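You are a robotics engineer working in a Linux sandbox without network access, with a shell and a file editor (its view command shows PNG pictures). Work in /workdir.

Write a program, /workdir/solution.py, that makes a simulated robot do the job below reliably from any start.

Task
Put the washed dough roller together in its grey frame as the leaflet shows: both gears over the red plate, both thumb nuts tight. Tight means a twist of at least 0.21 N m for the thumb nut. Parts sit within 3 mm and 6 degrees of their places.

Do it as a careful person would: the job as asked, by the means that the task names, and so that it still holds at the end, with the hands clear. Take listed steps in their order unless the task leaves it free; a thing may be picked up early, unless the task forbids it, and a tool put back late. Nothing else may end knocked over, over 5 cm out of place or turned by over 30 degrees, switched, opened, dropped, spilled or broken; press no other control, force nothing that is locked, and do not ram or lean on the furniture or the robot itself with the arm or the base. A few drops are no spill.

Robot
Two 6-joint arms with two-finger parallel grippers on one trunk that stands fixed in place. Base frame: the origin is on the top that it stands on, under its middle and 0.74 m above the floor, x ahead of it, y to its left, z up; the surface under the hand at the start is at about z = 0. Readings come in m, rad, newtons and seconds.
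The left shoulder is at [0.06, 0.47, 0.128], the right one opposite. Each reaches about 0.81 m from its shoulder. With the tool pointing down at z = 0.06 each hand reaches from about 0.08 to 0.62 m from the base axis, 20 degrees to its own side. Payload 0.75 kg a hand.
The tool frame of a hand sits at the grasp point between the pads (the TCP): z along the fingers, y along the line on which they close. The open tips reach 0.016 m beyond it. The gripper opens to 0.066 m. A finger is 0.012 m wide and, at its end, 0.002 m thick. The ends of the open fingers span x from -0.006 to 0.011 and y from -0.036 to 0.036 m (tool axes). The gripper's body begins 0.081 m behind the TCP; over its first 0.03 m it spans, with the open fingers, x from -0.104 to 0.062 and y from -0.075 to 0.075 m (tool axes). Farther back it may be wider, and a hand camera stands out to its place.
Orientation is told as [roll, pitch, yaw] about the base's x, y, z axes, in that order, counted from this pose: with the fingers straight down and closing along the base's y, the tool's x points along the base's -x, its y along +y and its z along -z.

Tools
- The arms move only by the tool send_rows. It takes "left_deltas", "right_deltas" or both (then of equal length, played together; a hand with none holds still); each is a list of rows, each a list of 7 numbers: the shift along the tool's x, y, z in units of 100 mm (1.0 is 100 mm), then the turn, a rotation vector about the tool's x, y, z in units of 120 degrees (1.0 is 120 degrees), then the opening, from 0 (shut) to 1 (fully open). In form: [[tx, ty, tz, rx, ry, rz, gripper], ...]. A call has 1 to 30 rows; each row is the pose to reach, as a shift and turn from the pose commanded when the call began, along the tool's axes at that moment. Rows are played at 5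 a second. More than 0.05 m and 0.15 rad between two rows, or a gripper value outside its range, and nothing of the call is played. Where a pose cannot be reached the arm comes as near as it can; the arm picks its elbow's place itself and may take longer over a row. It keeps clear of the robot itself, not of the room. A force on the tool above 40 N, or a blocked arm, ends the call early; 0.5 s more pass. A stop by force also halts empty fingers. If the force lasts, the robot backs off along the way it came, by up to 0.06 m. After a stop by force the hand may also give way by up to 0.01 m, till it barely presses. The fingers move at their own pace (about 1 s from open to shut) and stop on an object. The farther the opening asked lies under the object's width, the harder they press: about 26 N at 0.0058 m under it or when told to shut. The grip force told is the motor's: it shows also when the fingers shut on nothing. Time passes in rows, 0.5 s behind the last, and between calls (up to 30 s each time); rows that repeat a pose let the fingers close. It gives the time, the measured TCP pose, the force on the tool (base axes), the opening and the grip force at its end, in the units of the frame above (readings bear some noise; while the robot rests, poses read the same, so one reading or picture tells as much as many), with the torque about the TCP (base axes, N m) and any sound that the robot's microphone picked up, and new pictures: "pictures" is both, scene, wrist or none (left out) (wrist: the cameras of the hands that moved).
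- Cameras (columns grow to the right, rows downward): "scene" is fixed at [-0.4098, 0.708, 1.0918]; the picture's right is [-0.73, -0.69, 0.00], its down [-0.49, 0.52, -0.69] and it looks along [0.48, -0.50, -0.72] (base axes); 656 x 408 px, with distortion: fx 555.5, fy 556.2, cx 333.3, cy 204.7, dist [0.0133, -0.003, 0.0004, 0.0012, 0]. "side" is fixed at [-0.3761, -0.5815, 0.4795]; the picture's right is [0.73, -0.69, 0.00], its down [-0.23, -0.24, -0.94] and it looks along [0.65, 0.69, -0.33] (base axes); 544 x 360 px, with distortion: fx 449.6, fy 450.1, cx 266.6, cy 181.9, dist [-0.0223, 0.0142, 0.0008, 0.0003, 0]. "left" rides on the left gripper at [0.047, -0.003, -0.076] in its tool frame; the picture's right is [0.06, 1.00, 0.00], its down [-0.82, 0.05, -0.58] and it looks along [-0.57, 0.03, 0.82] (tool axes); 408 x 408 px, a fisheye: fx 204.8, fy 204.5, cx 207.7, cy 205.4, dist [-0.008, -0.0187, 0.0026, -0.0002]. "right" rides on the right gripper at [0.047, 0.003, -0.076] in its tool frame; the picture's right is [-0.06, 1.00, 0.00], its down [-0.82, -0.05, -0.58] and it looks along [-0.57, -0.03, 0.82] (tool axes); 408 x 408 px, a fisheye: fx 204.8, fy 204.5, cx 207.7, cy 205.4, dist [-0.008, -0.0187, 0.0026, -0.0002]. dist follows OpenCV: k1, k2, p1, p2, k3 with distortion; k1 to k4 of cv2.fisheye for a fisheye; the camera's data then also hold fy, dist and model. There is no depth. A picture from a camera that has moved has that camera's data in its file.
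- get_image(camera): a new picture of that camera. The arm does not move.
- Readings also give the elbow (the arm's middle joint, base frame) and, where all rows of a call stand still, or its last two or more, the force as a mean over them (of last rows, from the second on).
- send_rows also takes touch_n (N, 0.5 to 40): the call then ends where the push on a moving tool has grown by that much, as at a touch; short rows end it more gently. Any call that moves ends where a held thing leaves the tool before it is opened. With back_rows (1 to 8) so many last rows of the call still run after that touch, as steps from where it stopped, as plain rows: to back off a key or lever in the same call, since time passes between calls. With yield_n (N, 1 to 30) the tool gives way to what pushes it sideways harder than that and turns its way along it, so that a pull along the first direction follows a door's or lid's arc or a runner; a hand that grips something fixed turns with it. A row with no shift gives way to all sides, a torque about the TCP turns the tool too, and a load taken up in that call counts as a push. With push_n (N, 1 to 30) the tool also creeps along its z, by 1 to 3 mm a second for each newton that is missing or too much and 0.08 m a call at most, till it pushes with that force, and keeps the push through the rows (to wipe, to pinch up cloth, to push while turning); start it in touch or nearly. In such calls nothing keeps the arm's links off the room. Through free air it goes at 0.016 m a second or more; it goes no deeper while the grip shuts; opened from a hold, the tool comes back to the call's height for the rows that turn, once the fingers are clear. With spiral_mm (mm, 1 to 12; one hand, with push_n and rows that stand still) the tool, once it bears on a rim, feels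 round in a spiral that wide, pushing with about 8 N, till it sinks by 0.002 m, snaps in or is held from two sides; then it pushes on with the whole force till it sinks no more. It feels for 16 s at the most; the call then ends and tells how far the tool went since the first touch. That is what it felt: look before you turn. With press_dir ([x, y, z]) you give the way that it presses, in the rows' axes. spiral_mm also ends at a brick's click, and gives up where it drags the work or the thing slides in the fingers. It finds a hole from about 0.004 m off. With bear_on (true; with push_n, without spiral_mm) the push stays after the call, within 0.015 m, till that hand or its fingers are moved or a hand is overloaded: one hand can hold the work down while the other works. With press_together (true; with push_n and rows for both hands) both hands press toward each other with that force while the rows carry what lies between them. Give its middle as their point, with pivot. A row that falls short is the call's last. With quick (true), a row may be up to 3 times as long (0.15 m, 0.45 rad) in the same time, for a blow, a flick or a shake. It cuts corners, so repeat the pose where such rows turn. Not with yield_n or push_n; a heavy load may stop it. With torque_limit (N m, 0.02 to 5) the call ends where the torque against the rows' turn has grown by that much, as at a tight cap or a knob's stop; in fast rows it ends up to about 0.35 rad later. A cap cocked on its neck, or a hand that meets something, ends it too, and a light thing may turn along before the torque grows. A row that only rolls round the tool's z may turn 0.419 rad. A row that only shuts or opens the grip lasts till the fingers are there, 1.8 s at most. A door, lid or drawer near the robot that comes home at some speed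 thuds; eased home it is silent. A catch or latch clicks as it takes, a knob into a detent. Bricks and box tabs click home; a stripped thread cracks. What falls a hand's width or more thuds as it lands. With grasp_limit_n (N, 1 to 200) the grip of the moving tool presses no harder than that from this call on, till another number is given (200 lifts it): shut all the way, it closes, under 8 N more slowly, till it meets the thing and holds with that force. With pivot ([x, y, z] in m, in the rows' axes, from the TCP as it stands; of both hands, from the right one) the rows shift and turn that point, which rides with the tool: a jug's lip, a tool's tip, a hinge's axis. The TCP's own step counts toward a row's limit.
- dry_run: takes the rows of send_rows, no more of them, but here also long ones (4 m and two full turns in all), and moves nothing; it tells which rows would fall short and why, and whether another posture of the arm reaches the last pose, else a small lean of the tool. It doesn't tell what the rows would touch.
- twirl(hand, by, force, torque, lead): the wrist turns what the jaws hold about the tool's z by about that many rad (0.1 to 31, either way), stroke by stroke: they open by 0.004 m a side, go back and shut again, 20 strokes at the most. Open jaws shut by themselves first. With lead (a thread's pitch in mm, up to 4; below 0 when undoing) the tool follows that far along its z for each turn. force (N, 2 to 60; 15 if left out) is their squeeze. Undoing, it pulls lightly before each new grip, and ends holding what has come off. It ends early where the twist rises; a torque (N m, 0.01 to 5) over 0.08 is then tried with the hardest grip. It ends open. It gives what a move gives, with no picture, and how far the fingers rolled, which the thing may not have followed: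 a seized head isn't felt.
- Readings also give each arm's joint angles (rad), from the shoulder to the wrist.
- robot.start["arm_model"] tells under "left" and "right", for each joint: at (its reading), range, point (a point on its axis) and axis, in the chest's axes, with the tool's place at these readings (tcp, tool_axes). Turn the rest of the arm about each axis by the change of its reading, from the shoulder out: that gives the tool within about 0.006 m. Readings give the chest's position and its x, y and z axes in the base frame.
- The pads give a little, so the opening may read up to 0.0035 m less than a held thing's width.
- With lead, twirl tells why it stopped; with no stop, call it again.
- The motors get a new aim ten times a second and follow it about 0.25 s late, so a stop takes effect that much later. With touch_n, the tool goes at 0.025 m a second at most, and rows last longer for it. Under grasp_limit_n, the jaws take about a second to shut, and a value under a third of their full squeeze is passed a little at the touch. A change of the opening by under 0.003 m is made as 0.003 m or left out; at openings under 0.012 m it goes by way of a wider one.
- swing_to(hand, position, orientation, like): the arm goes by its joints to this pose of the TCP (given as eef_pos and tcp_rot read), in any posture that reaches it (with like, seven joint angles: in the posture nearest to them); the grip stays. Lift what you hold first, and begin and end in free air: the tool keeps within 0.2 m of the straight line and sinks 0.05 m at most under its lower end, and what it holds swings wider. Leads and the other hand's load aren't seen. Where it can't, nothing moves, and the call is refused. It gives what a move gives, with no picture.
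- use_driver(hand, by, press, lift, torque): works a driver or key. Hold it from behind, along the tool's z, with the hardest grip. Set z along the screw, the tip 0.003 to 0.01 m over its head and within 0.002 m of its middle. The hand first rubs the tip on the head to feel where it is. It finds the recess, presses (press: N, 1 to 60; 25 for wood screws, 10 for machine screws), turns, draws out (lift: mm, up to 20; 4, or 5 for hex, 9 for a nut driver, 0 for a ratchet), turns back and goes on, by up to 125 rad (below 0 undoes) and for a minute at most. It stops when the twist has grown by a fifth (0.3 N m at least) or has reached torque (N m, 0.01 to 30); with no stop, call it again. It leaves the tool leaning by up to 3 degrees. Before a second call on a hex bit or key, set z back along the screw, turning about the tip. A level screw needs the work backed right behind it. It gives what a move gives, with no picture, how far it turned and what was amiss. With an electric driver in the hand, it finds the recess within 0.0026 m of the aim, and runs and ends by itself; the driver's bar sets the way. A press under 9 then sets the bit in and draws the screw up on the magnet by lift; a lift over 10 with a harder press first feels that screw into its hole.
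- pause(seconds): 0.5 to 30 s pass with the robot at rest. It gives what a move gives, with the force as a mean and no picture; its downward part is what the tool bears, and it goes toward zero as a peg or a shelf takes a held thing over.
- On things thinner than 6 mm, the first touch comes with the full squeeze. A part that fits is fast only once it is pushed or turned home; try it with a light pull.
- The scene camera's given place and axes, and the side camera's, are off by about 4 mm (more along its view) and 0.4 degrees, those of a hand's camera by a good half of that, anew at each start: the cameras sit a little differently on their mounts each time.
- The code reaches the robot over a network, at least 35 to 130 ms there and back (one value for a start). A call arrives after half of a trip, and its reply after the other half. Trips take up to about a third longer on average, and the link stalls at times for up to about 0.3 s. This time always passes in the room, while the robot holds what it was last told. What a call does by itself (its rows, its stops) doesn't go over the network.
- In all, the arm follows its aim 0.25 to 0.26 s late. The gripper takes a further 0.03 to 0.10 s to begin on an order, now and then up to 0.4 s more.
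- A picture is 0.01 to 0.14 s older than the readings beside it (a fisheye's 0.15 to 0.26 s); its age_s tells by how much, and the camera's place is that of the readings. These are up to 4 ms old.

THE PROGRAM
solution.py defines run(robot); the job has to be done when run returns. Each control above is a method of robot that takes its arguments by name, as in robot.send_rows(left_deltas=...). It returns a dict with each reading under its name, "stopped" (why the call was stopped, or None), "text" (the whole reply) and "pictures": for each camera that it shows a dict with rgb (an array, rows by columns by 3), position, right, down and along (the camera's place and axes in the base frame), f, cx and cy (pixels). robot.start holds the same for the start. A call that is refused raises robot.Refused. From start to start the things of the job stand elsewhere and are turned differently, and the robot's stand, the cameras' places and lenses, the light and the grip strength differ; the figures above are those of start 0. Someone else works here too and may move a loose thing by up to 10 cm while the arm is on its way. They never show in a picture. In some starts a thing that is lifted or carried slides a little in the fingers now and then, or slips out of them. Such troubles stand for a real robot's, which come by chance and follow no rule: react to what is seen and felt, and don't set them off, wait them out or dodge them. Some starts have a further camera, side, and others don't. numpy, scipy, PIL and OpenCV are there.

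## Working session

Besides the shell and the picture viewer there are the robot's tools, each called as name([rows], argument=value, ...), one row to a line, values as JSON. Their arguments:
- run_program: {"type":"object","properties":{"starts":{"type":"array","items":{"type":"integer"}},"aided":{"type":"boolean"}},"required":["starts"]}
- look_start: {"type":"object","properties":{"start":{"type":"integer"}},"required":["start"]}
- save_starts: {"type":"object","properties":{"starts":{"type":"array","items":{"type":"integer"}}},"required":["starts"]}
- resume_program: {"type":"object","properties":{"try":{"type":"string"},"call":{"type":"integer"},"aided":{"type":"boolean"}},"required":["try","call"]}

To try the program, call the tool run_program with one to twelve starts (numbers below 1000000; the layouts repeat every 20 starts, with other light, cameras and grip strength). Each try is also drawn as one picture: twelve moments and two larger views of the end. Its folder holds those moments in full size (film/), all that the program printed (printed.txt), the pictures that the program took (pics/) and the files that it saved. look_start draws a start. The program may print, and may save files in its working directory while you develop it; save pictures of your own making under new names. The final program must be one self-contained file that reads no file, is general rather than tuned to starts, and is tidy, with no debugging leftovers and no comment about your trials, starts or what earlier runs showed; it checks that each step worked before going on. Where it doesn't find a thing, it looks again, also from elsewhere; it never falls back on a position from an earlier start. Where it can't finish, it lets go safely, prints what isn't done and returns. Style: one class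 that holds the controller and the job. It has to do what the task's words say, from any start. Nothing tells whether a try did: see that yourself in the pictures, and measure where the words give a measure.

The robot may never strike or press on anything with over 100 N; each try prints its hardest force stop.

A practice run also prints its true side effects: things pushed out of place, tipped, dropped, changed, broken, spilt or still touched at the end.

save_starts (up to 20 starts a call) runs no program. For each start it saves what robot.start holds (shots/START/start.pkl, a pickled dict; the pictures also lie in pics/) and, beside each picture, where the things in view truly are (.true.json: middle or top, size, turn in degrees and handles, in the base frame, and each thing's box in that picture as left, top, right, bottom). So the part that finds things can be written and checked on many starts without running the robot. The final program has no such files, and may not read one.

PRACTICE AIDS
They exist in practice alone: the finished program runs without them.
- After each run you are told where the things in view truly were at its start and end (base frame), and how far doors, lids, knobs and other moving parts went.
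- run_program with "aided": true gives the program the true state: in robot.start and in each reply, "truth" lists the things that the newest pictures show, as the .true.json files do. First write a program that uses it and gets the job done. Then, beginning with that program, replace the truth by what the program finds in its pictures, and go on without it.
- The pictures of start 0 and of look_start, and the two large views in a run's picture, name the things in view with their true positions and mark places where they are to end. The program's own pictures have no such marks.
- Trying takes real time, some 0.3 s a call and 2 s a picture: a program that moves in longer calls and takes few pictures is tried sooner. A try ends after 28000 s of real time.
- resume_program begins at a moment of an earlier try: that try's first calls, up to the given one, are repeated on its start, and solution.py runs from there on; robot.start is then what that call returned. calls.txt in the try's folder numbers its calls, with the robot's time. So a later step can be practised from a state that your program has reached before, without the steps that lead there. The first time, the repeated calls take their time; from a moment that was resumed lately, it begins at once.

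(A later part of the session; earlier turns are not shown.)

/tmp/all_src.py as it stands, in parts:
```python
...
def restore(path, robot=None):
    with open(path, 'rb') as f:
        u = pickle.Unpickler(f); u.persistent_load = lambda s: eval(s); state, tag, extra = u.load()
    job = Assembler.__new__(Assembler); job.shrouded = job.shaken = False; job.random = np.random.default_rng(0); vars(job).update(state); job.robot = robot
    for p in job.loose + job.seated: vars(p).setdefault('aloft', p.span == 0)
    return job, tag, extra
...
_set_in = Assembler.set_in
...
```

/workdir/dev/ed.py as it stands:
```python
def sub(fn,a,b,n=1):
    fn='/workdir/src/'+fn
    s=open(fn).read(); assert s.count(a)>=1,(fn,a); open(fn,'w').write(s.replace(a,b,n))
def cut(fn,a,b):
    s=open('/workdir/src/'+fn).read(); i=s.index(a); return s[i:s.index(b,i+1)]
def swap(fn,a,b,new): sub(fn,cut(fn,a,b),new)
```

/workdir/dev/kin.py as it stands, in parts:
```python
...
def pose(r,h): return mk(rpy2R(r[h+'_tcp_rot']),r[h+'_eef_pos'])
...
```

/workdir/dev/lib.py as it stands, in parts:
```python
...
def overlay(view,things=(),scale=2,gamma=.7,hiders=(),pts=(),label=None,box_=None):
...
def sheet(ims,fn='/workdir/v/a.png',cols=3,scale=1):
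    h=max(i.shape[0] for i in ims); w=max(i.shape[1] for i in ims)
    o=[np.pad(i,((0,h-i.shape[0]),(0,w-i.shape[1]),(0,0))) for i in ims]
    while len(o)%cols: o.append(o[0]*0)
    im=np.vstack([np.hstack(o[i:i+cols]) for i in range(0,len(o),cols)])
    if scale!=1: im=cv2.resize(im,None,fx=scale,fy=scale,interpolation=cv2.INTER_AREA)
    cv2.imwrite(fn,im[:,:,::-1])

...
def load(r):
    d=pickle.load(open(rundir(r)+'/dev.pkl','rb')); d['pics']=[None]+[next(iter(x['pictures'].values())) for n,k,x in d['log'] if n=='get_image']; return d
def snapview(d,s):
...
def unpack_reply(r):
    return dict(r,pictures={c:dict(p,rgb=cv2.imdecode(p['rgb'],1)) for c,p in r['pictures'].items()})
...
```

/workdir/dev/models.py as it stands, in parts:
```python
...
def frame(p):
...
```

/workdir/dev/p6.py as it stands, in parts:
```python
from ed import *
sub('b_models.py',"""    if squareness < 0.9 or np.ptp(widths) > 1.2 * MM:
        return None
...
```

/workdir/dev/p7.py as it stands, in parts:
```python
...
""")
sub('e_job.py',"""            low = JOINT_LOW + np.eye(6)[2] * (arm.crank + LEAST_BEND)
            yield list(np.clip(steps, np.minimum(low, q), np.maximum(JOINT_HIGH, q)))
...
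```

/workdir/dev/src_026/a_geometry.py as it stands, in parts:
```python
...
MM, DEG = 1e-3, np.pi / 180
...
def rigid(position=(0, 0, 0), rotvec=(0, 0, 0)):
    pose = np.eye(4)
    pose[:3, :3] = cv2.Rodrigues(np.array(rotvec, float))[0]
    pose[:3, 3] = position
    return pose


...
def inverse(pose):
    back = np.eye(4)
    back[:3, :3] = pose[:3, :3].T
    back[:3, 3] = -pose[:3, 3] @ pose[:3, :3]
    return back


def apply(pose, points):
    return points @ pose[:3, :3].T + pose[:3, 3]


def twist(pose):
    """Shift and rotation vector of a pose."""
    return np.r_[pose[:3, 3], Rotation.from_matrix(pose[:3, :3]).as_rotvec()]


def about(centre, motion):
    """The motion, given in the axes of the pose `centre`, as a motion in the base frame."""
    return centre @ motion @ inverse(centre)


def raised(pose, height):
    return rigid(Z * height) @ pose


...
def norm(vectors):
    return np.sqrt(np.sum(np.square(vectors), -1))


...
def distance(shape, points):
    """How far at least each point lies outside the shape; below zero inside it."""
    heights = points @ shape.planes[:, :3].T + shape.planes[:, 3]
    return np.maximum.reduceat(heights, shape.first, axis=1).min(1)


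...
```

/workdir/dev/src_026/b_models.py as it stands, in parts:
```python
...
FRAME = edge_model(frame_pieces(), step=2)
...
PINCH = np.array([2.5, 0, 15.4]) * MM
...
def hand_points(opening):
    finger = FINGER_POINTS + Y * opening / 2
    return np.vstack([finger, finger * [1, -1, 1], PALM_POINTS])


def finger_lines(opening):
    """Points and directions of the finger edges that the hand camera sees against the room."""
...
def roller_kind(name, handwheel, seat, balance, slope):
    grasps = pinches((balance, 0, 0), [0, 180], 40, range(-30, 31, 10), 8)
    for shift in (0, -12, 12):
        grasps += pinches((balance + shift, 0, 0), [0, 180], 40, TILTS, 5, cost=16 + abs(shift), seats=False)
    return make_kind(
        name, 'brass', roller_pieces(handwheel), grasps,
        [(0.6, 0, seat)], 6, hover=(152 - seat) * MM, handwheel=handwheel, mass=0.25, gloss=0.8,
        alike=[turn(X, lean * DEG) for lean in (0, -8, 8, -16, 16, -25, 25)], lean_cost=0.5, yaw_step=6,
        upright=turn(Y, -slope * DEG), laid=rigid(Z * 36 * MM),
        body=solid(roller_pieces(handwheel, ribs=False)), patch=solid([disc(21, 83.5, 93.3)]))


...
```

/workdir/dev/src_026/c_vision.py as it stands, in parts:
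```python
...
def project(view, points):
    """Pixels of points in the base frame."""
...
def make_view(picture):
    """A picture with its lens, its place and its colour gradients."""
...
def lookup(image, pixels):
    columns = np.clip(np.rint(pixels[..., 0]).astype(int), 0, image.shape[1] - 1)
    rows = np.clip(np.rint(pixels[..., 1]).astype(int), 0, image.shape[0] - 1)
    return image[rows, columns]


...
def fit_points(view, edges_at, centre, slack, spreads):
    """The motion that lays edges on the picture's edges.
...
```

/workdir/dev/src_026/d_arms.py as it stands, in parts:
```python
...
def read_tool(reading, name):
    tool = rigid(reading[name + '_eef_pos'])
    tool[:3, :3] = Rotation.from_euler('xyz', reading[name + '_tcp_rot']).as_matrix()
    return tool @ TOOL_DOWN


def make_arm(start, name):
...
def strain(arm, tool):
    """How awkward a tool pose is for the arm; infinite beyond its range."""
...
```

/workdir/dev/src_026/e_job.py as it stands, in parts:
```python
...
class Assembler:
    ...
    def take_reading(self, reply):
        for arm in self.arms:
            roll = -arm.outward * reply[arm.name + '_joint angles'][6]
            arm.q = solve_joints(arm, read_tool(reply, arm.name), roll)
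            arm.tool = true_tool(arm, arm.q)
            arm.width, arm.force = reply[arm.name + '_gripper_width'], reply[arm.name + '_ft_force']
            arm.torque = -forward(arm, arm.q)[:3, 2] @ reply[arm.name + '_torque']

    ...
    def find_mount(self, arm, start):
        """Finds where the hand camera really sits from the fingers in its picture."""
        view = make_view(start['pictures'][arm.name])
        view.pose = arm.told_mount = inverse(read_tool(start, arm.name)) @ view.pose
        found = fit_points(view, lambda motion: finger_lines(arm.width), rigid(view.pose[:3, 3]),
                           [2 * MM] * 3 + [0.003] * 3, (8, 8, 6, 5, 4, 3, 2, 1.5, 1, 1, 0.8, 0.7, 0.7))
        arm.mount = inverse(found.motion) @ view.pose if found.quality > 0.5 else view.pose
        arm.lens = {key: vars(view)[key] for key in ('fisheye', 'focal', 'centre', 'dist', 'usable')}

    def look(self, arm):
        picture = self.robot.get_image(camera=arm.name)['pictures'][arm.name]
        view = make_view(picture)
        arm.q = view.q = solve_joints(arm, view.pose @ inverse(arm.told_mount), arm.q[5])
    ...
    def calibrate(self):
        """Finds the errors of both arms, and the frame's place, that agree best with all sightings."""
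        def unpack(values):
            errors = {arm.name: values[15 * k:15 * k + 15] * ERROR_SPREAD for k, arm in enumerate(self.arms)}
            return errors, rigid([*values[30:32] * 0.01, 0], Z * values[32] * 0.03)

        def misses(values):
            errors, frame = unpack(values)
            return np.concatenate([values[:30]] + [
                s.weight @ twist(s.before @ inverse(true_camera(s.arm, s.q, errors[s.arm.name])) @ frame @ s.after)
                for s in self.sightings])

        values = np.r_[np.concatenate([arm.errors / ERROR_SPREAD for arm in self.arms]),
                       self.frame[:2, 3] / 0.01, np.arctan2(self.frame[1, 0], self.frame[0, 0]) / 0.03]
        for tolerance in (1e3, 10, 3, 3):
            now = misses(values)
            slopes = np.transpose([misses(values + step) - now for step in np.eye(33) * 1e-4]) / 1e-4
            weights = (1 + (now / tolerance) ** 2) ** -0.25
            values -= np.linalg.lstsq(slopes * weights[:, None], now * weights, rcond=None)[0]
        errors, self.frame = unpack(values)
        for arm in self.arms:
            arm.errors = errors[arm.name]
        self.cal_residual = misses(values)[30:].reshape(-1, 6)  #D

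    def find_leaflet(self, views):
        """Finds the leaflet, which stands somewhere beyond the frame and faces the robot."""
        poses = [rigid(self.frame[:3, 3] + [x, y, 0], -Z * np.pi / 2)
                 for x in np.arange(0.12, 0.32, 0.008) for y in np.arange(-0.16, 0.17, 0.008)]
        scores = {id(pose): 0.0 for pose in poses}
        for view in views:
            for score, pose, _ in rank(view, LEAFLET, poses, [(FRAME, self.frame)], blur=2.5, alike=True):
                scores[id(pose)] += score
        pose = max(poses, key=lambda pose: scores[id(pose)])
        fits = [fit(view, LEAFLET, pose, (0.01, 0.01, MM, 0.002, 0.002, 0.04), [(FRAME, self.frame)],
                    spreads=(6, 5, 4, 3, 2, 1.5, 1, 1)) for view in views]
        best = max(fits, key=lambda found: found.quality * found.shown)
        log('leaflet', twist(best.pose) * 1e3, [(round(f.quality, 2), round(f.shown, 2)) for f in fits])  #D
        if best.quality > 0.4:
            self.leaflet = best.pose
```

View /workdir/runs/026_start124/film.png

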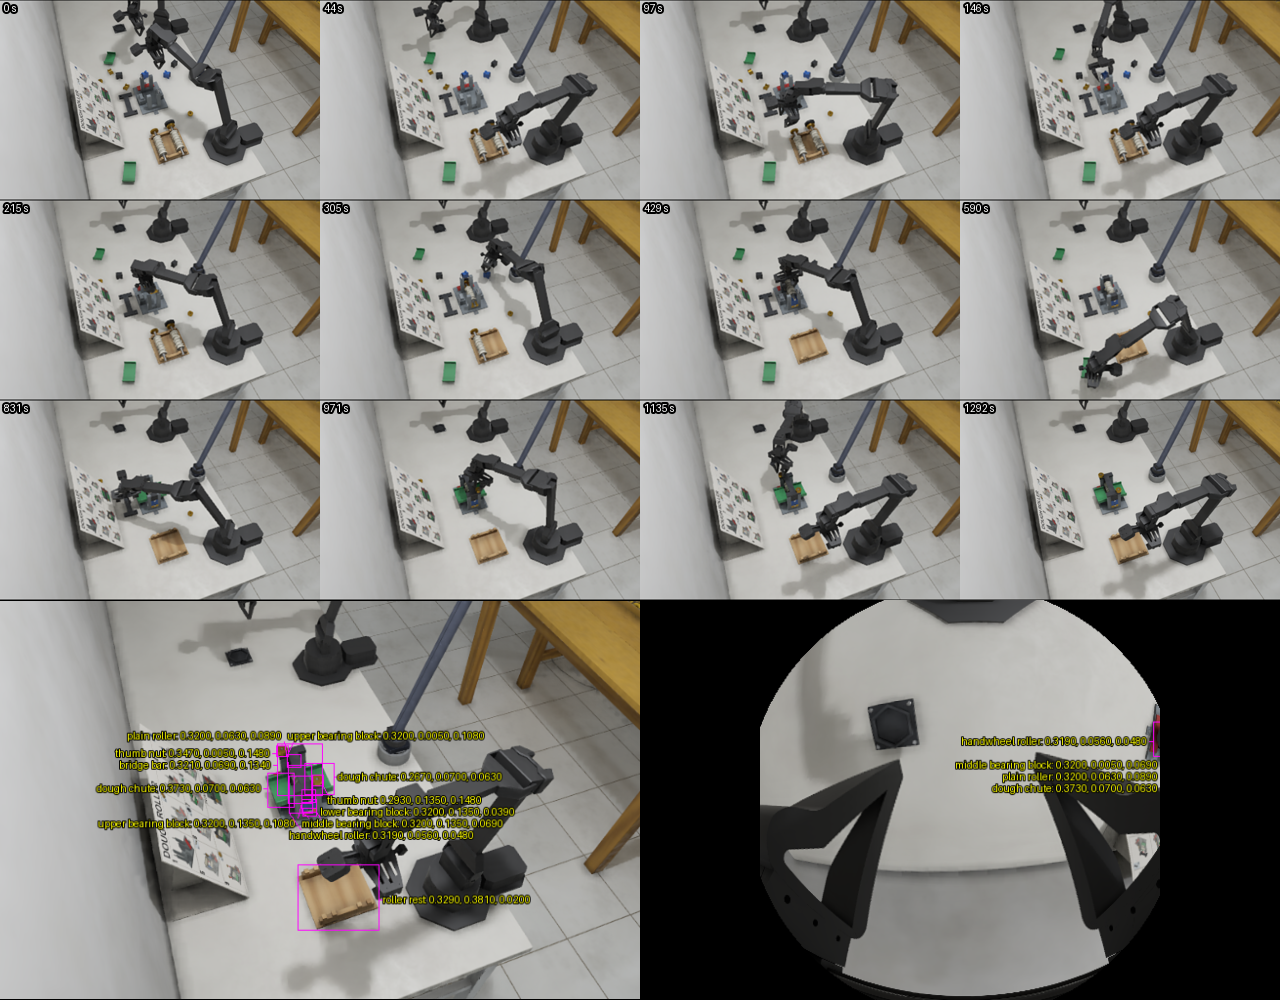

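```bash
cd /workdir; for s in 135 130 133; do echo == $s; grep "sight\|^.\{8\}frame \[\|errors\|leaflet" runs/026_start$s/log.txt | cut -c1-170; done; sed -n '/^ 8[0-9] /,/^13[0-9] /p' runs/026_start126/log.txt | grep -v "frame 0\|settle\|CHECKPOINT\|joint 6\|pressed" | cut -c1-170
```

```text
== 135
  5 p1    sight right (0.73, 1.0, ([ 27. , -11.6, 8.1, 47.7, 105.9, -78.4]))
  7 p2    sight right (0.75, 0.9, ([-0.9, 0.6, -0.3, 4. , -3.1, -2.2]))
  9 p3    sight right (0.74, 1.0, ([-1.5, 0.5, 0.8, 3.2, -2.6, 2.8]))
  9 p3  leaflet [ 553.4 -84.6 3. 0.3 -0.1 -1568. ] [(0.71, 0.79), (0.77, 0.21), (0.7, 0.82)]
 11 p4    sight right (0.76, 0.68, ([-0.2, -0. , 0.2, 12.1, -3.1, 2.7]))
 13 p5    sight right (0.71, 0.93, ([-1.3, 0.7, -0.9, -4.2, 5.9, -2. ]))
 15 p6    sight right (0.73, 0.36, ([ 0.2, -0.3, 1.2, -5.5, 7.9, 0.7]))
 17 p7    sight right (0.72, 1.0, ([ 0.2, 0.5, -2.7, -2.3, 6. , 3.7]))
 19 p8    sight right (0.79, 0.06, ([-2.3, -2.5, 0.3, -3.5, 2.4, -5.2]))
 21 p9    sight right (0.73, 1.0, ([ 0.4, -0.8, -2. , -2. , 2.2, 1.1]))
 24 p10   sight left (0.7, 0.96, ([ -7.6, -10.7, -4.5, 34.4, -56. , 11.9]))
 26 p11   sight left (0.71, 0.96, ([ 0.6, 0.7, 0.1, -4. , -5.4, -1.7]))
 28 p12   sight left (0.71, 0.98, ([ 0.8, -0.4, 2.1, -12.4, 4.3, 0.2]))
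 30 p13   sight left (0.74, 0.7, ([ 0.3, -0.3, -0.5, 3.8, -0.7, -0.3]))
 32 p14   sight left (0.68, 1.0, ([-0.2, 1. , 0.3, -0.6, -0.4, -1.1]))
 34 p15   sight left (0.75, 0.52, ([ 0.9, -0.7, -0.2, 6. , -2.1, -2.3]))
 36 p16   sight left (0.69, 1.0, ([-1.3, 0.1, 0.4, 5.9, -4.8, 1.3]))
 38 p17   sight left (0.0, 0.0, ([ 0., 0., 0., 0., 0., 0.]))
 40 p18   sight left (0.71, 1.0, ([-0.5, 0. , -1.7, 0.6, -0.2, 0.3]))
 40 p18 frame [ 321.9 -34.7 0. 0. 0. -1567.6] rms [ 0.7 0.7 1. 0.8 0.5 1.2 0.9 0.6 0.6 1.1 0.2 0.5 0.6 0.5 0.6]
 40 p18 errors right [ 38.7 15.4 -0.4 -114. -16.9 32.6 0.1 0.5 -0.6 0.5 0. 0.3 -4.1 -3.2 -3.6]
 40 p18 errors left [ 23.1 5.6 -3. -70.9 0.1 13.5 -2.2 -0.3 4.3 -0.1 0.1 -0.3 -1.8 -1. -0.4]
== 130
  5 p1    sight right (0.72, 1.0, ([13.1, -2.5, 2.7, 6.3, 46.1, 34.6]))
  7 p2    sight right (0.68, 1.0, ([-0.2, 1.9, -0. , 3.3, 0. , 0.5]))
  9 p3    sight right (0.7, 0.88, ([-0.4, 0.8, 0.8, -4.9, 2.2, -2.9]))
  9 p3  leaflet [ 501.8 -93.9 2.3 0.3 0.3 -1578.9] [(0.65, 0.72), (0.75, 0.23), (0.7, 0.8)]
 11 p4    sight right (0.71, 0.85, ([ 0.3, 0.3, 0.8, -2.8, 3.3, -2.1]))
 13 p5    sight right (0.67, 0.99, ([-0.9, 0.9, -0.9, -1.4, -0.8, -1.6]))
 15 p6    sight right (0.76, 0.6, ([-0. , -0.4, -0. , -0.3, 1.3, 1.7]))
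 17 p7    sight right (0.68, 0.94, ([-1.2, -1.1, 0.3, 1.5, -5.1, 0.3]))
 19 p8    sight right (0.0, 0.0, ([ 0., 0., 0., 0., 0., 0.]))
 21 p9    sight right (0.72, 0.74, ([-1. , 0. , -0.6, 1.2, -2.9, 0.1]))
 24 p10   sight left (0.71, 1.0, ([-27.4, -17.5, -17.1, 15.9, -48.4, 107.3]))
 26 p11   sight left (0.73, 1.0, ([-5.7, -1.9, -2.1, 8.4, 1.2, 3.4]))
 28 p12   sight left (0.75, 0.63, ([ 8.3, 0.4, 1.6, -5.5, 2.9, 15.7]))
 30 p13   sight left (0.73, 0.82, ([ 1. , 0.4, -1.2, -5.4, -0.1, 0.1]))
 32 p14   sight left (0.67, 1.0, ([-3.5, -4.3, -1.7, 3.3, -6.4, -0. ]))
 34 p15   sight left (0.76, 0.3, ([-2.9, -1.6, -0.1, -0.8, -6.3, 5.1]))
 36 p16   sight left (0.7, 1.0, ([ -1.9, 2.2, 1.7, -5.4, -12.1, 1.2]))
 38 p17   sight left (0.0, 0.0, ([ 0., 0., 0., 0., 0., 0.]))
 40 p18   sight left (0.75, 0.75, ([-0.3, -0.7, 0.8, -3.9, -2.5, 0.1]))
 40 p18 frame [ 269.3 -81.5 0. 0. 0. -1560. ] rms [ 0.2 0.7 0.3 0.6 0.5 0.4 0.5 0.4 0.7 1.4 2.1 0.4 1.1 1.1 0.7]
 40 p18 errors right [ 25.1 -4.7 4.6 -46.5 -19.6 36.7 5.6 3.4 3.5 -0.1 -0.1 -0. -0.3 2.4 2.3]
 40 p18 errors left [ 26.2 -18.2 -4.4 -52.3 32.9 112.9 3.4 -2.3 5.3 1.5 0. -5.2 -0.1 3.4 -0.5]
== 133
  5 p1    sight right (0.74, 0.95, ([ 7.4, -11.9, -0.9, 14.3, -35.7, 121.4]))
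  7 p2    sight right (0.71, 0.97, ([-0. , 1.1, -0.6, 1.4, -4.3, 1.1]))
  9 p3    sight right (0.76, 0.97, ([ 0.1, -1. , 1.1, -0.7, 5. , 1.1]))
  9 p3  leaflet [ 532.1 24.9 0.8 -0.3 -0. -1556.7] [(0.72, 0.65), (0.75, 0.15), (0.73, 0.73)]
 11 p4    sight right (0.76, 0.64, ([ 0.9, 0.4, 0.8, 0.4, 1.4, 4. ]))
 13 p5    sight right (0.7, 1.0, ([ 1.2, 1.1, 1.1, -3.5, -0.6, 0.5]))
 15 p6    sight right (0.7, 0.41, ([-0.2, -0.7, 2.5, 0.2, -0.8, 0.9]))
 17 p7    sight right (0.69, 1.0, ([ 1.7, 0.3, -0.6, -0.6, 0.3, 2.3]))
 19 p8    sight right (0.0, 0.0, ([ 0., 0., 0., 0., 0., 0.]))
 21 p9    sight right (0.74, 0.98, ([-0.2, -0.6, -0.3, 0.2, -3. , 0.3]))
 24 p10   sight left (0.71, 0.97, ([-12.1, 10.6, -1.7, -60.6, -15. , 75.6]))
 26 p11   sight left (0.71, 0.92, ([-2.3, -0. , -0.5, 7.9, -5.4, 2.6]))
 28 p12   sight left (0.72, 1.0, ([-0.3, 1. , -0.4, 3.1, 0.5, -6.2]))
 30 p13   sight left (0.73, 0.67, ([-0.7, -1.2, -1.2, -2.5, -6.2, 3.6]))
 32 p14   sight left (0.72, 1.0, ([-1.4, 0.4, 1.5, 2.4, -3.7, 2.2]))
 34 p15   sight left (0.74, 0.47, ([ 1. , -1.9, 0.9, 3.5, 3.8, 2.1]))
 36 p16   sight left (0.76, 1.0, ([-2.6, -0.5, 1.4, 1.5, -6.5, 4.7]))
 38 p17   sight left (0.0, 0.0, ([ 0., 0., 0., 0., 0., 0.]))
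 40 p18   sight left (0.75, 1.0, ([-0.2, 0.2, 0.3, -1.4, -0.5, 1.2]))
 40 p18 frame [ 310.2 21.1 0. 0. 0. -1567.7] rms [ 0.5 0.4 0.7 0.4 0.5 0.5 0.4 0.3 0.7 0.5 0.8 0.6 0.5 0.5 0.8 0.2]
 40 p18 errors right [-8.1 -4.2 8. 21.7 30.8 15. -2.2 4.8 -5.9 0.2 -0.1 -0.2 -2.2 2. 0.8]
 40 p18 errors left [ 1.9 -1.1 -0.7 8.8 65.9 -23.8 -0. -1.5 -3.7 0.4 -0.2 0.3 -3.6 2. 0. ]
 85 p26   check lower bearing block 0.78 0.87 0.78 0.88 [-0.9 -0.4 0.3 0.1 0.2 0.2]
 85 p26 PLAN handwheel roller left from [ 261.4 358.2 36. ] to [ 0.6 0. ] via None cost 10.3=0.0+10.3+0.0 tilt 0 drop 0.0
 87 p27   close look 0.79 [ 0.1 0.2 0. 0. -0. 0.3] z -1.2
 93 p27   gripped 39.1 [ 0.7 -0.1 1.1 -0.6 -0.9 -0.4]
 95 p28   held 0.75 0.4 0.95 [-0.4 0.5 -0.9 -0.1 -1. 0.3] w 39.1
 97 p29   held 0.74 0.43 0.96 [ 0. 0.1 -0. -0.8 0. 0. ] w 39.1
 99 p30   held 0.73 0.31 0.84 [-0. 0. 0.1 -0.4 0. 0. ] w 39.1
 99 p30 ! put aside True False
 99 p30   route short by 7.6 ends [-7.4, -0.4] gap 5.2
102 p31   held 0.72 0.45 0.95 [-0.1 0.1 0.1 -0.3 -0.1 -0. ] w 39.1
104 p31   set down [ 0.8 0.8 1.9 0.1 -0. -0.1]
107 p31 PLAN handwheel roller left from [107.5 -27.2 22.5] to [ 0.6 0. ] via None cost 10.3=0.0+10.3+0.0 tilt 3 drop 0.0
109 p32   close look 0.76 [-2.1 1.7 0.1 0. -0. 0.6] z -2.3
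115 p32   gripped 39.1 [-0.2 -0.7 1.4 -0. 0.1 -0.1]
117 p33   held 0.74 0.47 0.95 [-0.4 0.5 -0.4 0.3 0.1 0.1] w 39.1
120 p34   held 0.74 0.47 0.95 [ 0.1 -0.1 -0.1 0.1 0.1 0. ] w 39.1
122 p35   held 0.74 0.32 0.83 [-0.1 -0. -0. 0.1 -0.1 -0. ] w 39.1
124 p35   entered [-1.2 1. -0.9 0.3 0.3 -0. ] entry 6.0
```

```bash
cd /workdir/dev; ls ../runs/026_start126 | grep set_in | head -20 | tr '\n' ' '; cat > t47.py <<'E'
from lib import *
job,tag,plan=restore(glob.glob('/workdir/runs/026_start126/state_9?_set_in.pkl')[0])
arm=plan.pick.arm; seat=plan.seat@plan.place.alike
print(plan.place.room, plan.place.cost, twist(plan.place.alike), twist(arm.held@arm.grasp.tool)*1e3)
pinch=rigid(PINCH)
for rx in (0,-0.8,-1.2,-2,1,2):
    held=about(pinch,rigid(rotvec=X*rx*DEG))@arm.held
    goal=job.frame@seat@inverse(held); low=raised(goal,2*MM)
    pts=apply(low,hand_points(arm.width+4*MM)); d=distance(FRAME,apply(inverse(job.frame),pts)); k=d.argmin()
    print(rx,strain(arm,low),d.min()*1e3,apply(inverse(job.frame),pts[k])*1e3,hand_points(arm.width+4*MM)[k]*1e3, (inverse(job.frame)@goal)[:3,2])
E
python t47.py; grep "held\|PLAN" ../runs/026_start130/log.txt | grep -A1 "PLAN.*left" | cut -c1-120; grep "frame 0" ../runs/026_start130/log.txt | cut -c1-90 | head -30
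```

```text
state_119_set_in.pkl state_152_set_in.pkl state_175_set_in.pkl state_198_set_in.pkl state_230_set_in.pkl state_257_set_in.pkl state_278_set_in.pkl state_302_set_in.pkl state_324_set_in.pkl state_345_set_in.pkl state_494_set_in.pkl state_51_set_in.pkl state_74_set_in.pkl state_96_set_in.pkl 0.014 10.317125234404642 [ 0.  0.  0.  0.  0.  0.] [ -0.12   0.44  -2.11  -1.15 -18.12   4.75]
0 0.0 2.932189562336108 [  67.76   20.89  143.89] [-48.  21. -90.] [-0.02 -0.   -1.  ]
-0.8 0.0 1.5760006003374925 [  67.93   22.51  153.58] [ -48.   21. -100.] [-0.02 -0.02 -1.  ]
-1.2 0.0 0.9350312189484767 [  67.92   23.32  153.42] [ -48.   21. -100.] [-0.02 -0.02 -1.  ]
-2 0.0 -0.19148488304735617 [  67.91   24.92  153.08] [ -48.   21. -100.] [-0.02 -0.04 -1.  ]
1 0.0 4.639984004722725 [  67.78   19.05  144.24] [-48.  21. -90.] [-0.02  0.02 -1.  ]
2 0.0 5.862784356838055 [  7.72 -31.4   51.46] [ 10.6  -30.47   2.49] [-0.02  0.03 -1.  ]
 96 p27 PLAN handwheel roller left from [ 145.9 148.8 36. ] to [ 0.6 0. ] via None cost 13.0=1.0+12.0+0.0 tilt 21 drop 0
105 p29   held 0.7 0.45 0.94 [-0.9 -1. -0.3 -0.4 -0.7 0.3] w 38.6
--
179 p42 PLAN plain roller left from [ 235.3 150.6 36. ] to [ 0.6 0. ] via None cost 2.1=0.4+1.7+0.0 tilt 20 drop 0.0
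189 p44   held 0.69 0.35 0.94 [-0.7 -1.1 -0.5 0. -0.7 0.3] w 38.9
--
281 p60 PLAN dough chute left from [ 352.9 182. 0. ] to [ 0. -53.] via None cost 0.7=0.3+0.4+0.0 tilt 20 drop 0.0
294 p63   held 0.84 0.97 0.59 [-0.9 -1.3 1.8 -0.6 0.5 -0.5] w 2.8
--
497 p74 PLAN thumb nut left from [ 451.3 281.4 0. ] to [-65. -27.] via None cost 4.4=0.0+4.4+0.0 tilt 0 drop 0.0
513 p77   held 0.77 0.9 0.72 [-1.2 -1.3 0.7 -0.2 0.5 -0.1] w 26.9
 55 p22   frame 0.72 0.36 [-0.4 -0.9 0.4 0.1 0.2 0.3]
 72 p23   frame 0.77 0.87 [ 0.9 -1.4 0.4 0.1 0.2 -0. ]
 83 p26   frame 0.71 0.84 [-0.9 0.7 0.5 0.1 0.1 -0.1]
 96 p27   frame 0.73 0.8 [ 1.3 2. -0.1 0.2 0.1 -0. ]
107 p30   frame 0.77 0.31 [ 0.4 0.9 -0.4 0.2 0.4 -0.2]
109 p31   frame 0.69 0.45 [ 0.6 1.7 0.2 0.3 0.1 0. ]
125 p32   frame 0.76 0.66 [-1.3 5.9 -2. 0.4 0.1 0.2]
142 p36   frame 0.72 0.69 [-0.1 0.5 -0.2 0. -0.1 0.1]
154 p37   frame 0.75 0.72 [ 3.2 1.8 0.5 0.3 -0. -0.1]
168 p41   frame 0.73 0.59 [ 0.3 -0.3 0.3 0.1 -0.2 -0.1]
179 p42   frame 0.72 0.69 [ 0.6 -0.9 0.6 0.1 -0. 0. ]
191 p45   frame 0.74 0.41 [-0.9 0.1 0.1 0.2 0.3 -0.2]
193 p46   frame 0.71 0.5 [-1.2 1.3 0.1 0.3 0.4 -0.1]
215 p47   frame 0.73 0.74 [ 2.8 0.8 -0.2 0.2 0. -0.2]
229 p50   frame 0.72 0.44 [-0.5 0.1 0.1 -0. 0.1 0.1]
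238 p51   frame 0.72 0.47 [ 1.8 -0.9 0.4 -0. -0.5 -0.1]
249 p54   frame 0.73 0.49 [ 0.2 -0.2 -0.2 0.2 -0.3 -0. ]
258 p55   frame 0.73 0.62 [ 0.8 -1.1 -0.6 0.1 -0. -0.1]
271 p59   frame 0.71 0.31 [ 0.1 -0.3 0.3 0.4 -0.1 0.1]
281 p60   frame 0.68 0.52 [ 0.7 -1.2 -0. -0.2 -0.3 0. ]
296 p64   frame 0.67 0.18 [-3.6 4.9 -0.5 0.6 0.4 0.3]
307 p65   frame 0.71 0.38 [ 0.1 6.6 -0.7 0.9 -0.1 0.1]
323 p69   frame 0.76 0.06 [-0. 0. -0.2 -0.1 0. 0.1]
332 p70   frame 0.77 0.34 [-0. 1.1 0.5 0.5 -0. 0.1]
345 p73   frame 0.73 0.18 [-0.3 -0.6 0.8 -0.1 0.3 0. ]
497 p74   frame 0.7 0.44 [ 0.1 -0.3 -0.9 0.2 -0.3 -0.1]
515 p78   frame 0.81 0.17 [-0.8 0.6 -0.8 0. -0. 0.1]
648 p79   frame 0.76 0.35 [ 1.7 0.4 0.8 0.2 0.1 -0.1]
651 p80   frame 0.68 0.45 [ 0.6 -1.2 0.5 -0.5 -0.1 0. ]
655 p81   frame 0.7 0.35 [-0.2 6.9 -0.8 0.8 -0.1 0. ]
```

```bash
cd /workdir/dev; cat > t48.py <<'E'
from lib import *
ims=[]
for f in sorted(glob.glob('/workdir/runs/'+sys.argv[1]+'/dev.pkl')):
    r=f.split('/')[-2]; d=load(r); start=unpack_reply(d['log'][0][2])
    for name in ('right','left'):
        arm=make_arm(start,name); w=start[name+'_gripper_width']
        view=make_view(start['pictures'][name]); view.pose=inverse(read_tool(start,name))@view.pose
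        found=fit_points(view,lambda m:finger_lines(w),rigid(view.pose[:3,3]),[2*MM]*3+[0.003]*3,(8,8,6,5,4,3,2,1.5,1,1,.8,.7,.7))
        m=inverse(found.motion)@view.pose
        e=[l for l in open(f.replace('dev.pkl','log.txt')) if 'errors '+name in l]
        print(r,name,round(found.quality,2),(m-view.pose)[:3,3]*1e3,twist(m@inverse(view.pose))[3:]*1e3,m[:3,3]*1e3,e and e[0].replace(']','').split()[-6:-3])
        if '130' in r: ims.append(overlay(view,pts=[finger_lines(w)[0],apply(found.motion,finger_lines(w)[0])],scale=1.6))
sheet(ims,cols=2)
E
python t48.py '026*'
```

```text
026_start124 right 0.87 [-4.4  -2.65  3.44] [ 1.29 -0.71 -0.83] [ 42.93   0.67 -72.16] ['0.4', '-0.3', '-0.6']
026_start124 left 0.86 [ 1.52 -2.34 -0.94] [-0.04 -1.21 -0.39] [ 48.05  -5.52 -77.66] ['0.2', '-0.1', '-0.5']
026_start125 right 0.88 [-0.88  0.45  0.85] [ 0.61 -0.16 -0.9 ] [ 46.7    3.44 -74.92] ['0.1', '-0.1', '-0.1']
026_start125 left 0.86 [ 1.74 -0.73 -2.53] [-0.17 -1.07  0.1 ] [ 48.27  -3.68 -78.98] ['-0.1', '0.', '0.1']
026_start126 right 0.88 [ 0.52  2.2  -5.82] [-1.06 -1.61  0.62] [ 47.85   5.32 -81.52] ['0.2', '0.', '0.5']
026_start126 left 0.87 [ 0.53  0.13  0.76] [-1.28 -0.57 -1.34] [ 47.27  -2.97 -75.86] ['0.2', '-0.1', '0.2']
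026_start127 right 0.87 [-3.41 -1.5   1.74] [ 0.09 -1.54  2.33] [ 43.98   1.54 -73.87] ['0.1', '-0.1', '0.5']
026_start127 left 0.88 [ 0.59 -0.   -0.22] [-1.51 -0.45  2.15] [ 47.51  -3.04 -76.77] ['0.2', '-0.3', '-0.1']
026_start128 right 0.86 [-0.04  2.01 -1.47] [-1.18 -0.56  0.06] [ 47.49   5.07 -77.26] ['0.4', '-0.2', '-0.4']
026_start128 left 0.85 [-1.45  0.77  1.56] [-1.91 -0.98  1.1 ] [ 45.07  -2.15 -75.07] ['0.', '-0.1', '-0.1']
026_start129 right 0.87 [-2.54 -0.7   2.01] [ 1.03  0.09 -3.07] [ 44.98   2.47 -73.79] ['-0.3', '-0.2', '-0.4']
026_start129 left 0.86 [-0.42  0.32 -0.73] [-2.64 -1.52  3.25] [ 46.46  -2.27 -77.41] ['0.7', '-0.2', '-0.3']
026_start130 right 0.85 [-0.62 -0.47 -0.66] [-0.27 -0.81  0.76] [ 46.64   2.48 -76.29] ['-0.1', '-0.1', '-0.']
026_start130 left 0.7 [-1.46 -0.53  5.02] [  2.32  -0.13 -12.33] [ 45.17  -3.46 -71.47] ['1.5', '0.', '-5.2']
026_start131 right 0.86 [-1.18 -1.81 -1.48] [-2.48 -1.29  4.41] [ 46.09   1.13 -77.2 ] ['-0.1', '-0.2', '0.1']
026_start131 left 0.86 [-0.14  1.75  0.86] [-0.75 -0.38 -0.52] [ 46.54  -1.28 -75.76] ['0.4', '-0.2', '-0.6']
026_start132 right 0.88 [ 0.5   0.05 -2.23] [ 0.58 -0.64 -1.17] [ 47.73   3.32 -78.03] ['0.3', '-0.2', '0.']
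026_start132 left 0.87 [ 2.95  1.44 -1.36] [-0.58  0.61 -1.71] [ 49.88  -1.42 -78.15] ['0.2', '-0.3', '-0.4']
026_start133 right 0.85 [-3.77 -1.16  4.23] [ 0.55 -1.2  -1.28] [ 43.76   2.11 -71.66] ['0.2', '-0.1', '-0.2']
026_start133 left 0.82 [ 1.34  1.28 -2.57] [-0.84 -0.55 -0.48] [ 47.82  -1.9  -79.18] ['0.4', '-0.2', '0.3']
026_start134 right 0.86 [ 2.67  0.59 -1.75] [-1.19  0.02  1.23] [ 50.26   3.51 -77.46] ['-0.1', '-0.2', '0.1']
026_start134 left 0.87 [-2.79  0.82  2.87] [ 0.41 -0.83 -2.5 ] [ 44.09  -1.9  -73.92] ['0.3', '-0.4', '-0.5']
026_start135 right 0.87 [-0.69 -1.9   1.41] [-0.93 -0.5   1.92] [ 46.59   1.27 -74.27] ['0.5', '0.', '0.3']
026_start135 left 0.87 [ 5.74 -0.59 -0.34] [-0.66  0.17  0.46] [ 52.45  -3.63 -77.07] ['-0.1', '0.1', '-0.3']
```

View /workdir/v/a.png

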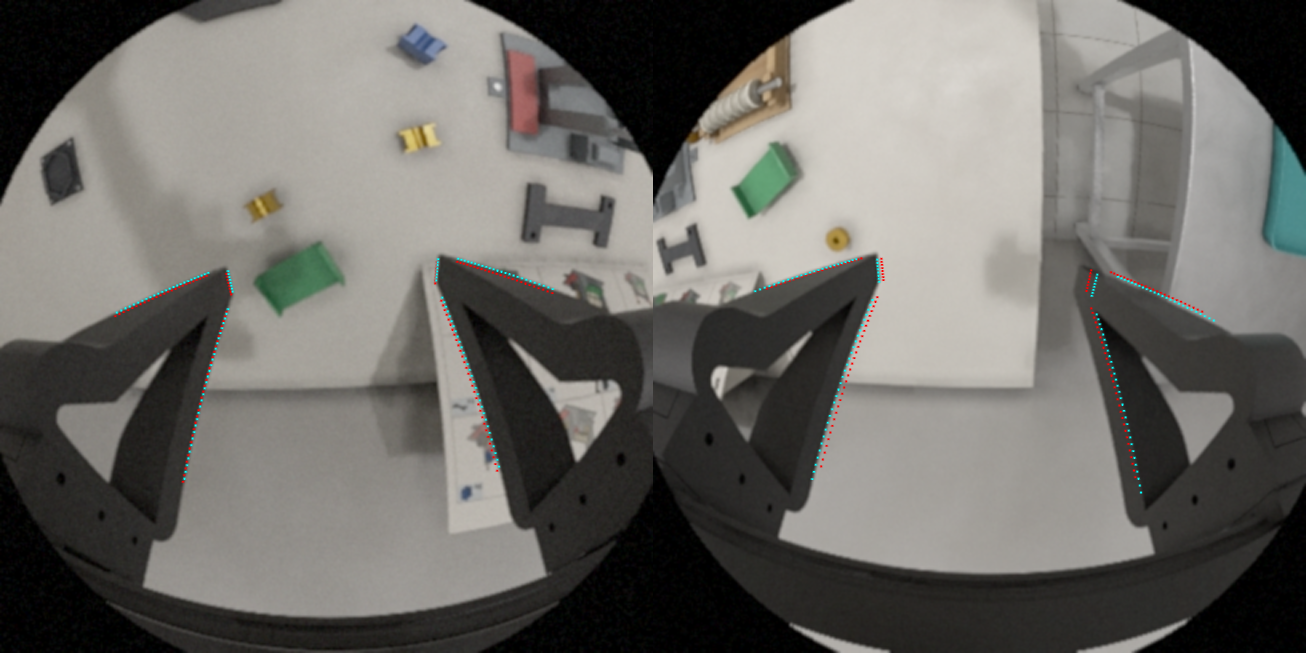

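```bash
cd /workdir/dev; python - <<'E'
from ed import *
swap('e_job.py',"        view.pose = arm.told_mount = inverse","        arm.lens =","""        arm.told_mount = inverse(read_tool(start, arm.name)) @ view.pose
        mounts = [(0.5, arm.told_mount)]
        for shift in itertools.product(np.array([-5, 0, 5]) * MM, repeat=3):
            view.pose = rigid(shift) @ arm.told_mount
            found = fit_points(view, lambda motion: finger_lines(arm.width), rigid(view.pose[:3, 3]),
                               [4 * MM] * 3 + [0.003] * 3, (5, 5, 4, 3, 2, 1.5, 1, 1, 0.8, 0.7, 0.7))
            mounts.append((found.quality, inverse(found.motion) @ view.pose))
        arm.mount = max(mounts, key=lambda entry: entry[0])[1]
""")
sub('e_job.py',"""        errors, self.frame = unpack(values)
        for arm in self.arms:
            arm.errors = errors[arm.name]
""","""        errors, frame = unpack(values)
        for arm in self.arms:
            arm.errors = errors[arm.name]
        self.shift_all(frame @ inverse(self.frame))
""")
sub('e_job.py',"""    def find_leaflet(self, views):""","""    def shift_all(self, shift):
        \"\"\"Moves the frame, and with it all that has been measured beside it.\"\"\"
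        self.frame, self.leaflet, self.rest = (pose if pose is None else shift @ pose
                                               for pose in (self.frame, self.leaflet, self.rest))
        for part in self.loose:
            part.pose = shift @ part.pose

    def find_leaflet(self, views):""")
sub('b_models.py',"for lean in (0, -8, 8, -16, 16, -25, 25)], lean_cost=0.5","for lean in (0, -3, 3, -8, 8, -16, 16, -25, 25)], lean_cost=0.4")
E
cat > t49.py <<'E'
from lib import *
import collections
if not os.path.exists('starts.pkl'):
    S={}
    for f in sorted(glob.glob('/workdir/runs/*/dev.pkl')):
        n=int(f.split('start')[1].split('/')[0])
        try: r=pickle.load(open(f,'rb'))['log'][0][2]
        except Exception: continue
        if r.get('clock',1)==0 and n not in S and 'left' in r['pictures']: S[n]=r
    pickle.dump(S,open('starts.pkl','wb'))
S={n:unpack_reply(r) for n,r in pickle.load(open('starts.pkl','rb')).items()}
for f in glob.glob('/workdir/shots/*/start.pkl'): S[int(f.split('/')[-2])]=pickle.load(open(f,'rb'))
print(len(S)); Q=[]; t=time.time()
for n,start in sorted(S.items()):
    for name in ('right','left'):
        w=start[name+'_gripper_width']; view=make_view(start['pictures'][name]); told=inverse(read_tool(start,name))@view.pose; L=[]
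        for shift in itertools.product(np.array([-5,0,5])*MM,repeat=3):
            view.pose=rigid(shift)@told
            f=fit_points(view,lambda m:finger_lines(w),rigid(view.pose[:3,3]),[4*MM]*3+[.003]*3,(5,5,4,3,2,1.5,1,1,.8,.7,.7))
            L.append((f.quality,(inverse(f.motion)@view.pose-told)[:3,3]*1e3))
        L.sort(key=lambda e:-e[0]); same=sum(norm(e[1]-L[0][1])<.6 for e in L); nxt=max([e[0] for e in L if norm(e[1]-L[0][1])>1.5]+[0])
        Q.append((L[0][0],nxt,same,*L[0][1]))
        if L[0][0]<.8 or nxt>L[0][0]-.08 or same<4: print(n,name,np.array(Q[-1]))
Q=np.array(Q); print(Q.mean(0),Q.std(0),np.abs(Q).max(0),(time.time()-t)/len(Q))
E
python t49.py
```

```text
72
0 right [ 0.88  0.82  5.    0.28  0.19 -3.52]
0 left [ 0.86  0.79  9.    0.31  0.43  1.34]
1 right [ 0.88  0.81  7.   -0.36  1.06 -0.17]
1 left [ 0.88  0.81  9.    0.45 -1.73  1.9 ]
2 right [ 0.87  0.81  6.    1.69  1.82 -2.15]
2 left [ 0.85  0.82  5.    3.42 -0.31 -3.57]
3 right [ 0.87  0.8   6.   -2.21 -0.23  0.77]
4 right [ 0.86  0.78  8.   -2.81  1.68 -0.34]
4 left [ 0.87  0.81  7.   -0.63  0.39  0.38]
5 right [ 0.87  0.82  6.   -1.5   0.78 -0.23]
5 left [ 0.86  0.8   7.   -1.21  1.54  0.15]
6 left [ 0.88  0.81  5.    1.43  0.67 -0.26]
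7 right [ 0.87  0.8   5.    0.92  2.44 -2.5 ]
7 left [ 0.85  0.8   6.   -0.07 -0.79 -0.17]
8 right [ 0.87  0.82  5.   -0.72  0.24 -0.91]
8 left [ 0.84  0.77  6.   -1.29  2.17  2.7 ]
9 right [ 0.84  0.8   7.   -3.89  0.06  0.47]
10 right [ 0.86  0.8   6.    2.49 -0.67 -2.67]
10 left [ 0.87  0.82  6.    0.63  0.88 -1.03]
11 right [ 0.84  0.77  6.    3.44 -0.57 -2.84]
11 left [ 0.87  0.81  6.    0.07  1.79  1.18]
12 right [ 0.88  0.83  7.   -1.85 -0.78  0.77]
12 left [ 0.87  0.82  9.   -1.57  0.29  2.16]
13 right [ 0.85  0.8   6.    3.17 -0.61 -2.11]
13 left [ 0.84  0.78  6.    1.    0.85 -1.63]
14 right [ 0.86  0.8   7.   -0.43  2.99  0.87]
14 left [ 0.87  0.81  6.   -0.23  0.2   2.77]
15 right [ 0.88  0.82  8.   -4.42  1.69  2.45]
15 left [ 0.87  0.82  9.    1.21 -1.55  1.54]
16 right [ 0.88  0.82  4.    1.2  -1.16 -5.35]
16 left [ 0.87  0.81  8.    2.01 -0.03  0.46]
17 right [ 0.87  0.82  7.   -2.3  -1.09 -1.11]
17 left [ 0.87  0.8   5.    1.55  0.28  0.78]
18 right [ 0.87  0.8   8.   -1.35  1.3  -0.33]
18 left [ 0.87  0.81 11.   -1.6  -1.13  1.69]
19 right [ 0.87  0.81  5.   -0.28  0.66 -0.77]
19 left [ 0.86  0.8   6.    2.5  -1.6  -1.39]
20 right [ 0.84  0.78  5.   -0.97  1.43 -3.46]
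22 right [ 0.87  0.79  5.    0.7  -0.79 -1.3 ]
22 left [ 0.86  0.82  6.   -1.43  1.43  0.77]
28 right [ 0.86  0.8   5.    1.07 -0.84 -1.76]
28 left [ 0.84  0.8   6.   -1.1   0.92 -0.82]
29 right [ 0.85  0.78  7.    0.25 -0.67 -0.95]
29 left [  0.86   0.79  12.     1.41   0.95   3.45]
31 right [ 0.83  0.78  5.   -0.16  0.96 -0.41]
31 left [ 0.88  0.82  7.    2.23  1.82 -1.74]
32 right [ 0.87  0.81 10.   -2.34  0.48  1.85]
32 left [ 0.87  0.82  6.    0.27  1.7  -1.8 ]
33 right [ 0.86  0.81  6.   -1.58  1.39 -1.  ]
33 left [ 0.87  0.79  6.    1.22  0.78  0.48]
34 right [ 0.86  0.8   5.    1.45  1.17 -1.32]
34 left [ 0.87  0.83  3.    0.83  0.63 -4.19]
36 right [ 0.87  0.79  5.   -1.13  1.57  0.7 ]
36 left [ 0.87  0.83  6.    2.79 -1.39 -1.94]
38 left [ 0.87  0.81  6.    0.81 -0.74 -1.06]
43 right [ 0.88  0.82  6.   -1.37 -0.13 -1.17]
44 right [ 0.86  0.79  7.    0.97  0.17  0.97]
44 left [ 0.87  0.81  6.   -0.43  0.43 -2.63]
45 right [ 0.87  0.82  7.    1.78  0.69 -1.22]
45 left [ 0.87  0.82  9.   -1.74 -0.71  1.03]
46 right [ 0.87  0.83  6.   -1.26  2.    0.79]
46 left [ 0.86  0.81  7.   -1.3   0.45  0.1 ]
47 right [ 0.85  0.79  6.    2.51 -0.66 -3.21]
47 left [ 0.86  0.8   6.    0.46  0.2   4.01]
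50 right [ 0.88  0.83  4.   -1.33 -1.3  -5.51]
50 left [ 0.87  0.81  6.    1.72 -1.16 -2.6 ]
55 right [ 0.87  0.81 10.   -0.33 -1.06  2.12]
55 left [ 0.86  0.79  8.   -1.18  2.54  1.43]
57 left [ 0.86  0.82  4.    1.82 -2.37 -3.34]
59 right [ 0.87  0.84  7.   -2.45  1.9   1.79]
59 left [ 0.87  0.81  5.    0.87 -1.73 -1.5 ]
76 right [ 0.88  0.81  7.   -0.61  0.21 -0.37]
76 left [ 0.87  0.8   7.   -1.5  -1.5   1.9 ]
100 right [ 0.87  0.8   6.   -2.73  1.23  2.65]
100 left [ 0.86  0.79  6.    3.17  1.42 -2.4 ]
101 right [ 0.86  0.82  7.   -0.95 -3.2   0.77]
101 left [ 0.87  0.82  9.   -1.44  2.12  2.02]
102 right [ 0.87  0.82  7.   -3.72 -0.57  2.45]
102 left [ 0.85  0.81  6.    0.49  1.35 -0.46]
103 right [ 0.87  0.8   4.   -1.13  0.44 -2.8 ]
103 left [ 0.86  0.81  5.    0.81  0.56 -1.78]
104 right [ 0.87  0.79  7.    2.91  0.38 -1.22]
104 left [ 0.88  0.82  8.   -0.68  0.51  2.02]
105 right [ 0.88  0.83  5.   -2.32 -2.61 -1.31]
105 left [ 0.87  0.81 11.   -1.42  1.91  2.84]
106 right [ 0.87  0.81  6.    0.82  0.37 -2.87]
106 left [ 0.86  0.82  5.    0.79  0.94 -2.25]
107 right [ 0.85  0.79  8.   -0.09  0.04  1.52]
107 left [ 0.83  0.79  5.   -1.96 -0.89 -0.62]
108 right [ 0.85  0.8   5.    0.58  3.8  -3.83]
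108 left [ 0.86  0.8   4.    2.15  1.09 -4.92]
109 right [ 0.87  0.82  7.   -0.25 -0.04 -2.24]
109 left [ 0.87  0.81  7.    1.3   2.39 -0.1 ]
110 right [ 0.88  0.81  8.   -2.13  2.57  1.22]
110 left [ 0.87  0.82  8.   -2.04  1.24  0.12]
111 left [ 0.87  0.81  6.    2.69 -1.13 -1.68]
112 right [ 0.88  0.82  6.   -0.88 -2.22 -1.69]
112 left [ 0.88  0.81  6.    1.5   0.83  2.66]
113 left [ 0.83  0.78  3.    0.03  1.07 -2.21]
114 right [ 0.88  0.81  7.   -1.95  0.01  2.17]
115 left [ 0.85  0.78  8.   -1.94  1.11  0.76]
116 right [ 0.87  0.82  4.   -4.14  0.83  0.48]
116 left [ 0.86  0.79  3.    2.52  2.24 -3.78]
117 right [ 0.88  0.81  8.    0.14 -1.71 -0.28]
117 left [ 0.88  0.8   8.    1.85  1.76 -0.36]
118 right [ 0.88  0.82  3.   -0.28 -0.46 -5.01]
118 left [ 0.87  0.8  12.   -2.66  2.63  5.54]
119 left [ 0.86  0.8   5.    1.38  0.01 -1.5 ]
124 left [ 0.86  0.81  7.    1.53 -2.39 -0.98]
125 right [ 0.88  0.81  8.   -0.88  0.46  0.9 ]
125 left [ 0.86  0.81  5.    1.76 -0.74 -2.59]
126 right [ 0.88  0.81  2.    0.5   2.22 -5.95]
126 left [ 0.87  0.82  4.    0.54  0.13  0.8 ]
127 right [ 0.87  0.83  9.   -3.43 -1.52  1.73]
127 left [ 0.88  0.81  8.    0.61  0.02 -0.22]
128 right [ 0.86  0.8   7.   -0.04  2.03 -1.46]
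128 left [ 0.85  0.8   7.   -1.47  0.79  1.61]
129 right [ 0.87  0.81  7.   -2.55 -0.72  2.03]
129 left [ 0.86  0.81  7.   -0.43  0.33 -0.74]
130 right [ 0.85  0.79  6.   -0.63 -0.47 -0.7 ]
130 left [ 0.87  0.8   3.    2.15  2.66 -5.02]
131 right [ 0.86  0.81  7.   -1.2  -1.86 -1.54]
131 left [ 0.86  0.82  5.   -0.13  1.77  0.9 ]
132 right [ 0.88  0.82  9.    0.5   0.02 -2.3 ]
132 left [ 0.87  0.8   7.    2.96  1.46 -1.38]
133 left [ 0.82  0.75  5.    1.36  1.31 -2.69]
134 right [ 0.86  0.81  6.    2.69  0.6  -1.74]
134 left [ 0.87  0.81  8.   -2.8   0.83  2.91]
135 right [ 0.87  0.82  7.   -0.69 -1.92  1.46]
[ 0.86  0.8   6.56 -0.28  0.27 -0.12] [ 0.01  0.03  1.8   2.07  1.41  2.4 ] [  0.88   0.84  12.     8.07   3.8    5.95] 0.2895797722869449
```

```bash
cd /workdir/dev; python - <<'E'
from ed import *
swap('e_job.py',"        mounts = [(0.5, arm.told_mount)]","        arm.lens =","""        mounts, contrast, lines = [], np.hypot(norm(view.dx), norm(view.dy)), finger_lines(arm.width)
        for shift in itertools.product(np.array([-6, -2, 2, 6]) * MM, repeat=3):
            view.pose = rigid(shift) @ arm.told_mount
            found = fit_points(view, lambda motion: lines, rigid(view.pose[:3, 3]), [4 * MM] * 3 + [0.003] * 3,
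                               (5, 5, 4, 3, 2, 1.5, 1, 1, 0.8, 0.7, 0.7))
            view.pose = inverse(found.motion) @ view.pose
            mounts.append((found.quality * lookup(contrast, project(view, lines[0])).mean(), view.pose))
        arm.mount = max(mounts, key=lambda entry: entry[0])[1]
""")
s=open('t49.py').read()
s=s.replace("[-5,0,5]","[-6,-2,2,6]").replace("L.append((f.quality,","L.append((f.quality*lookup(C,project(view,apply(f.motion,finger_lines(w)[0]))).mean(),").replace("L=[]","L=[]; C=np.hypot(norm(view.dx), norm(view.dy))")
s=s.replace("Q.append((L[0][0],nxt,","Q.append((L[0][0],nxt/L[0][0],").replace("if L[0][0]<.8 or nxt>L[0][0]-.08 or same<4","if nxt>L[0][0]*.8 or same<4 or np.abs(L[0][1]).max()>6.5")
open('t49.py','w').write(s)
E
python t49.py | tail -15
```

```text
72
113 right [44.09  0.67  9.   -8.07 -1.22  4.62]
[58.54  0.68 13.55 -0.28  0.27 -0.12] [ 10.11   0.04   3.27   2.07   1.41   2.39] [ 92.18   0.79  26.     8.07   3.78   5.91] 0.7109387516975403
```

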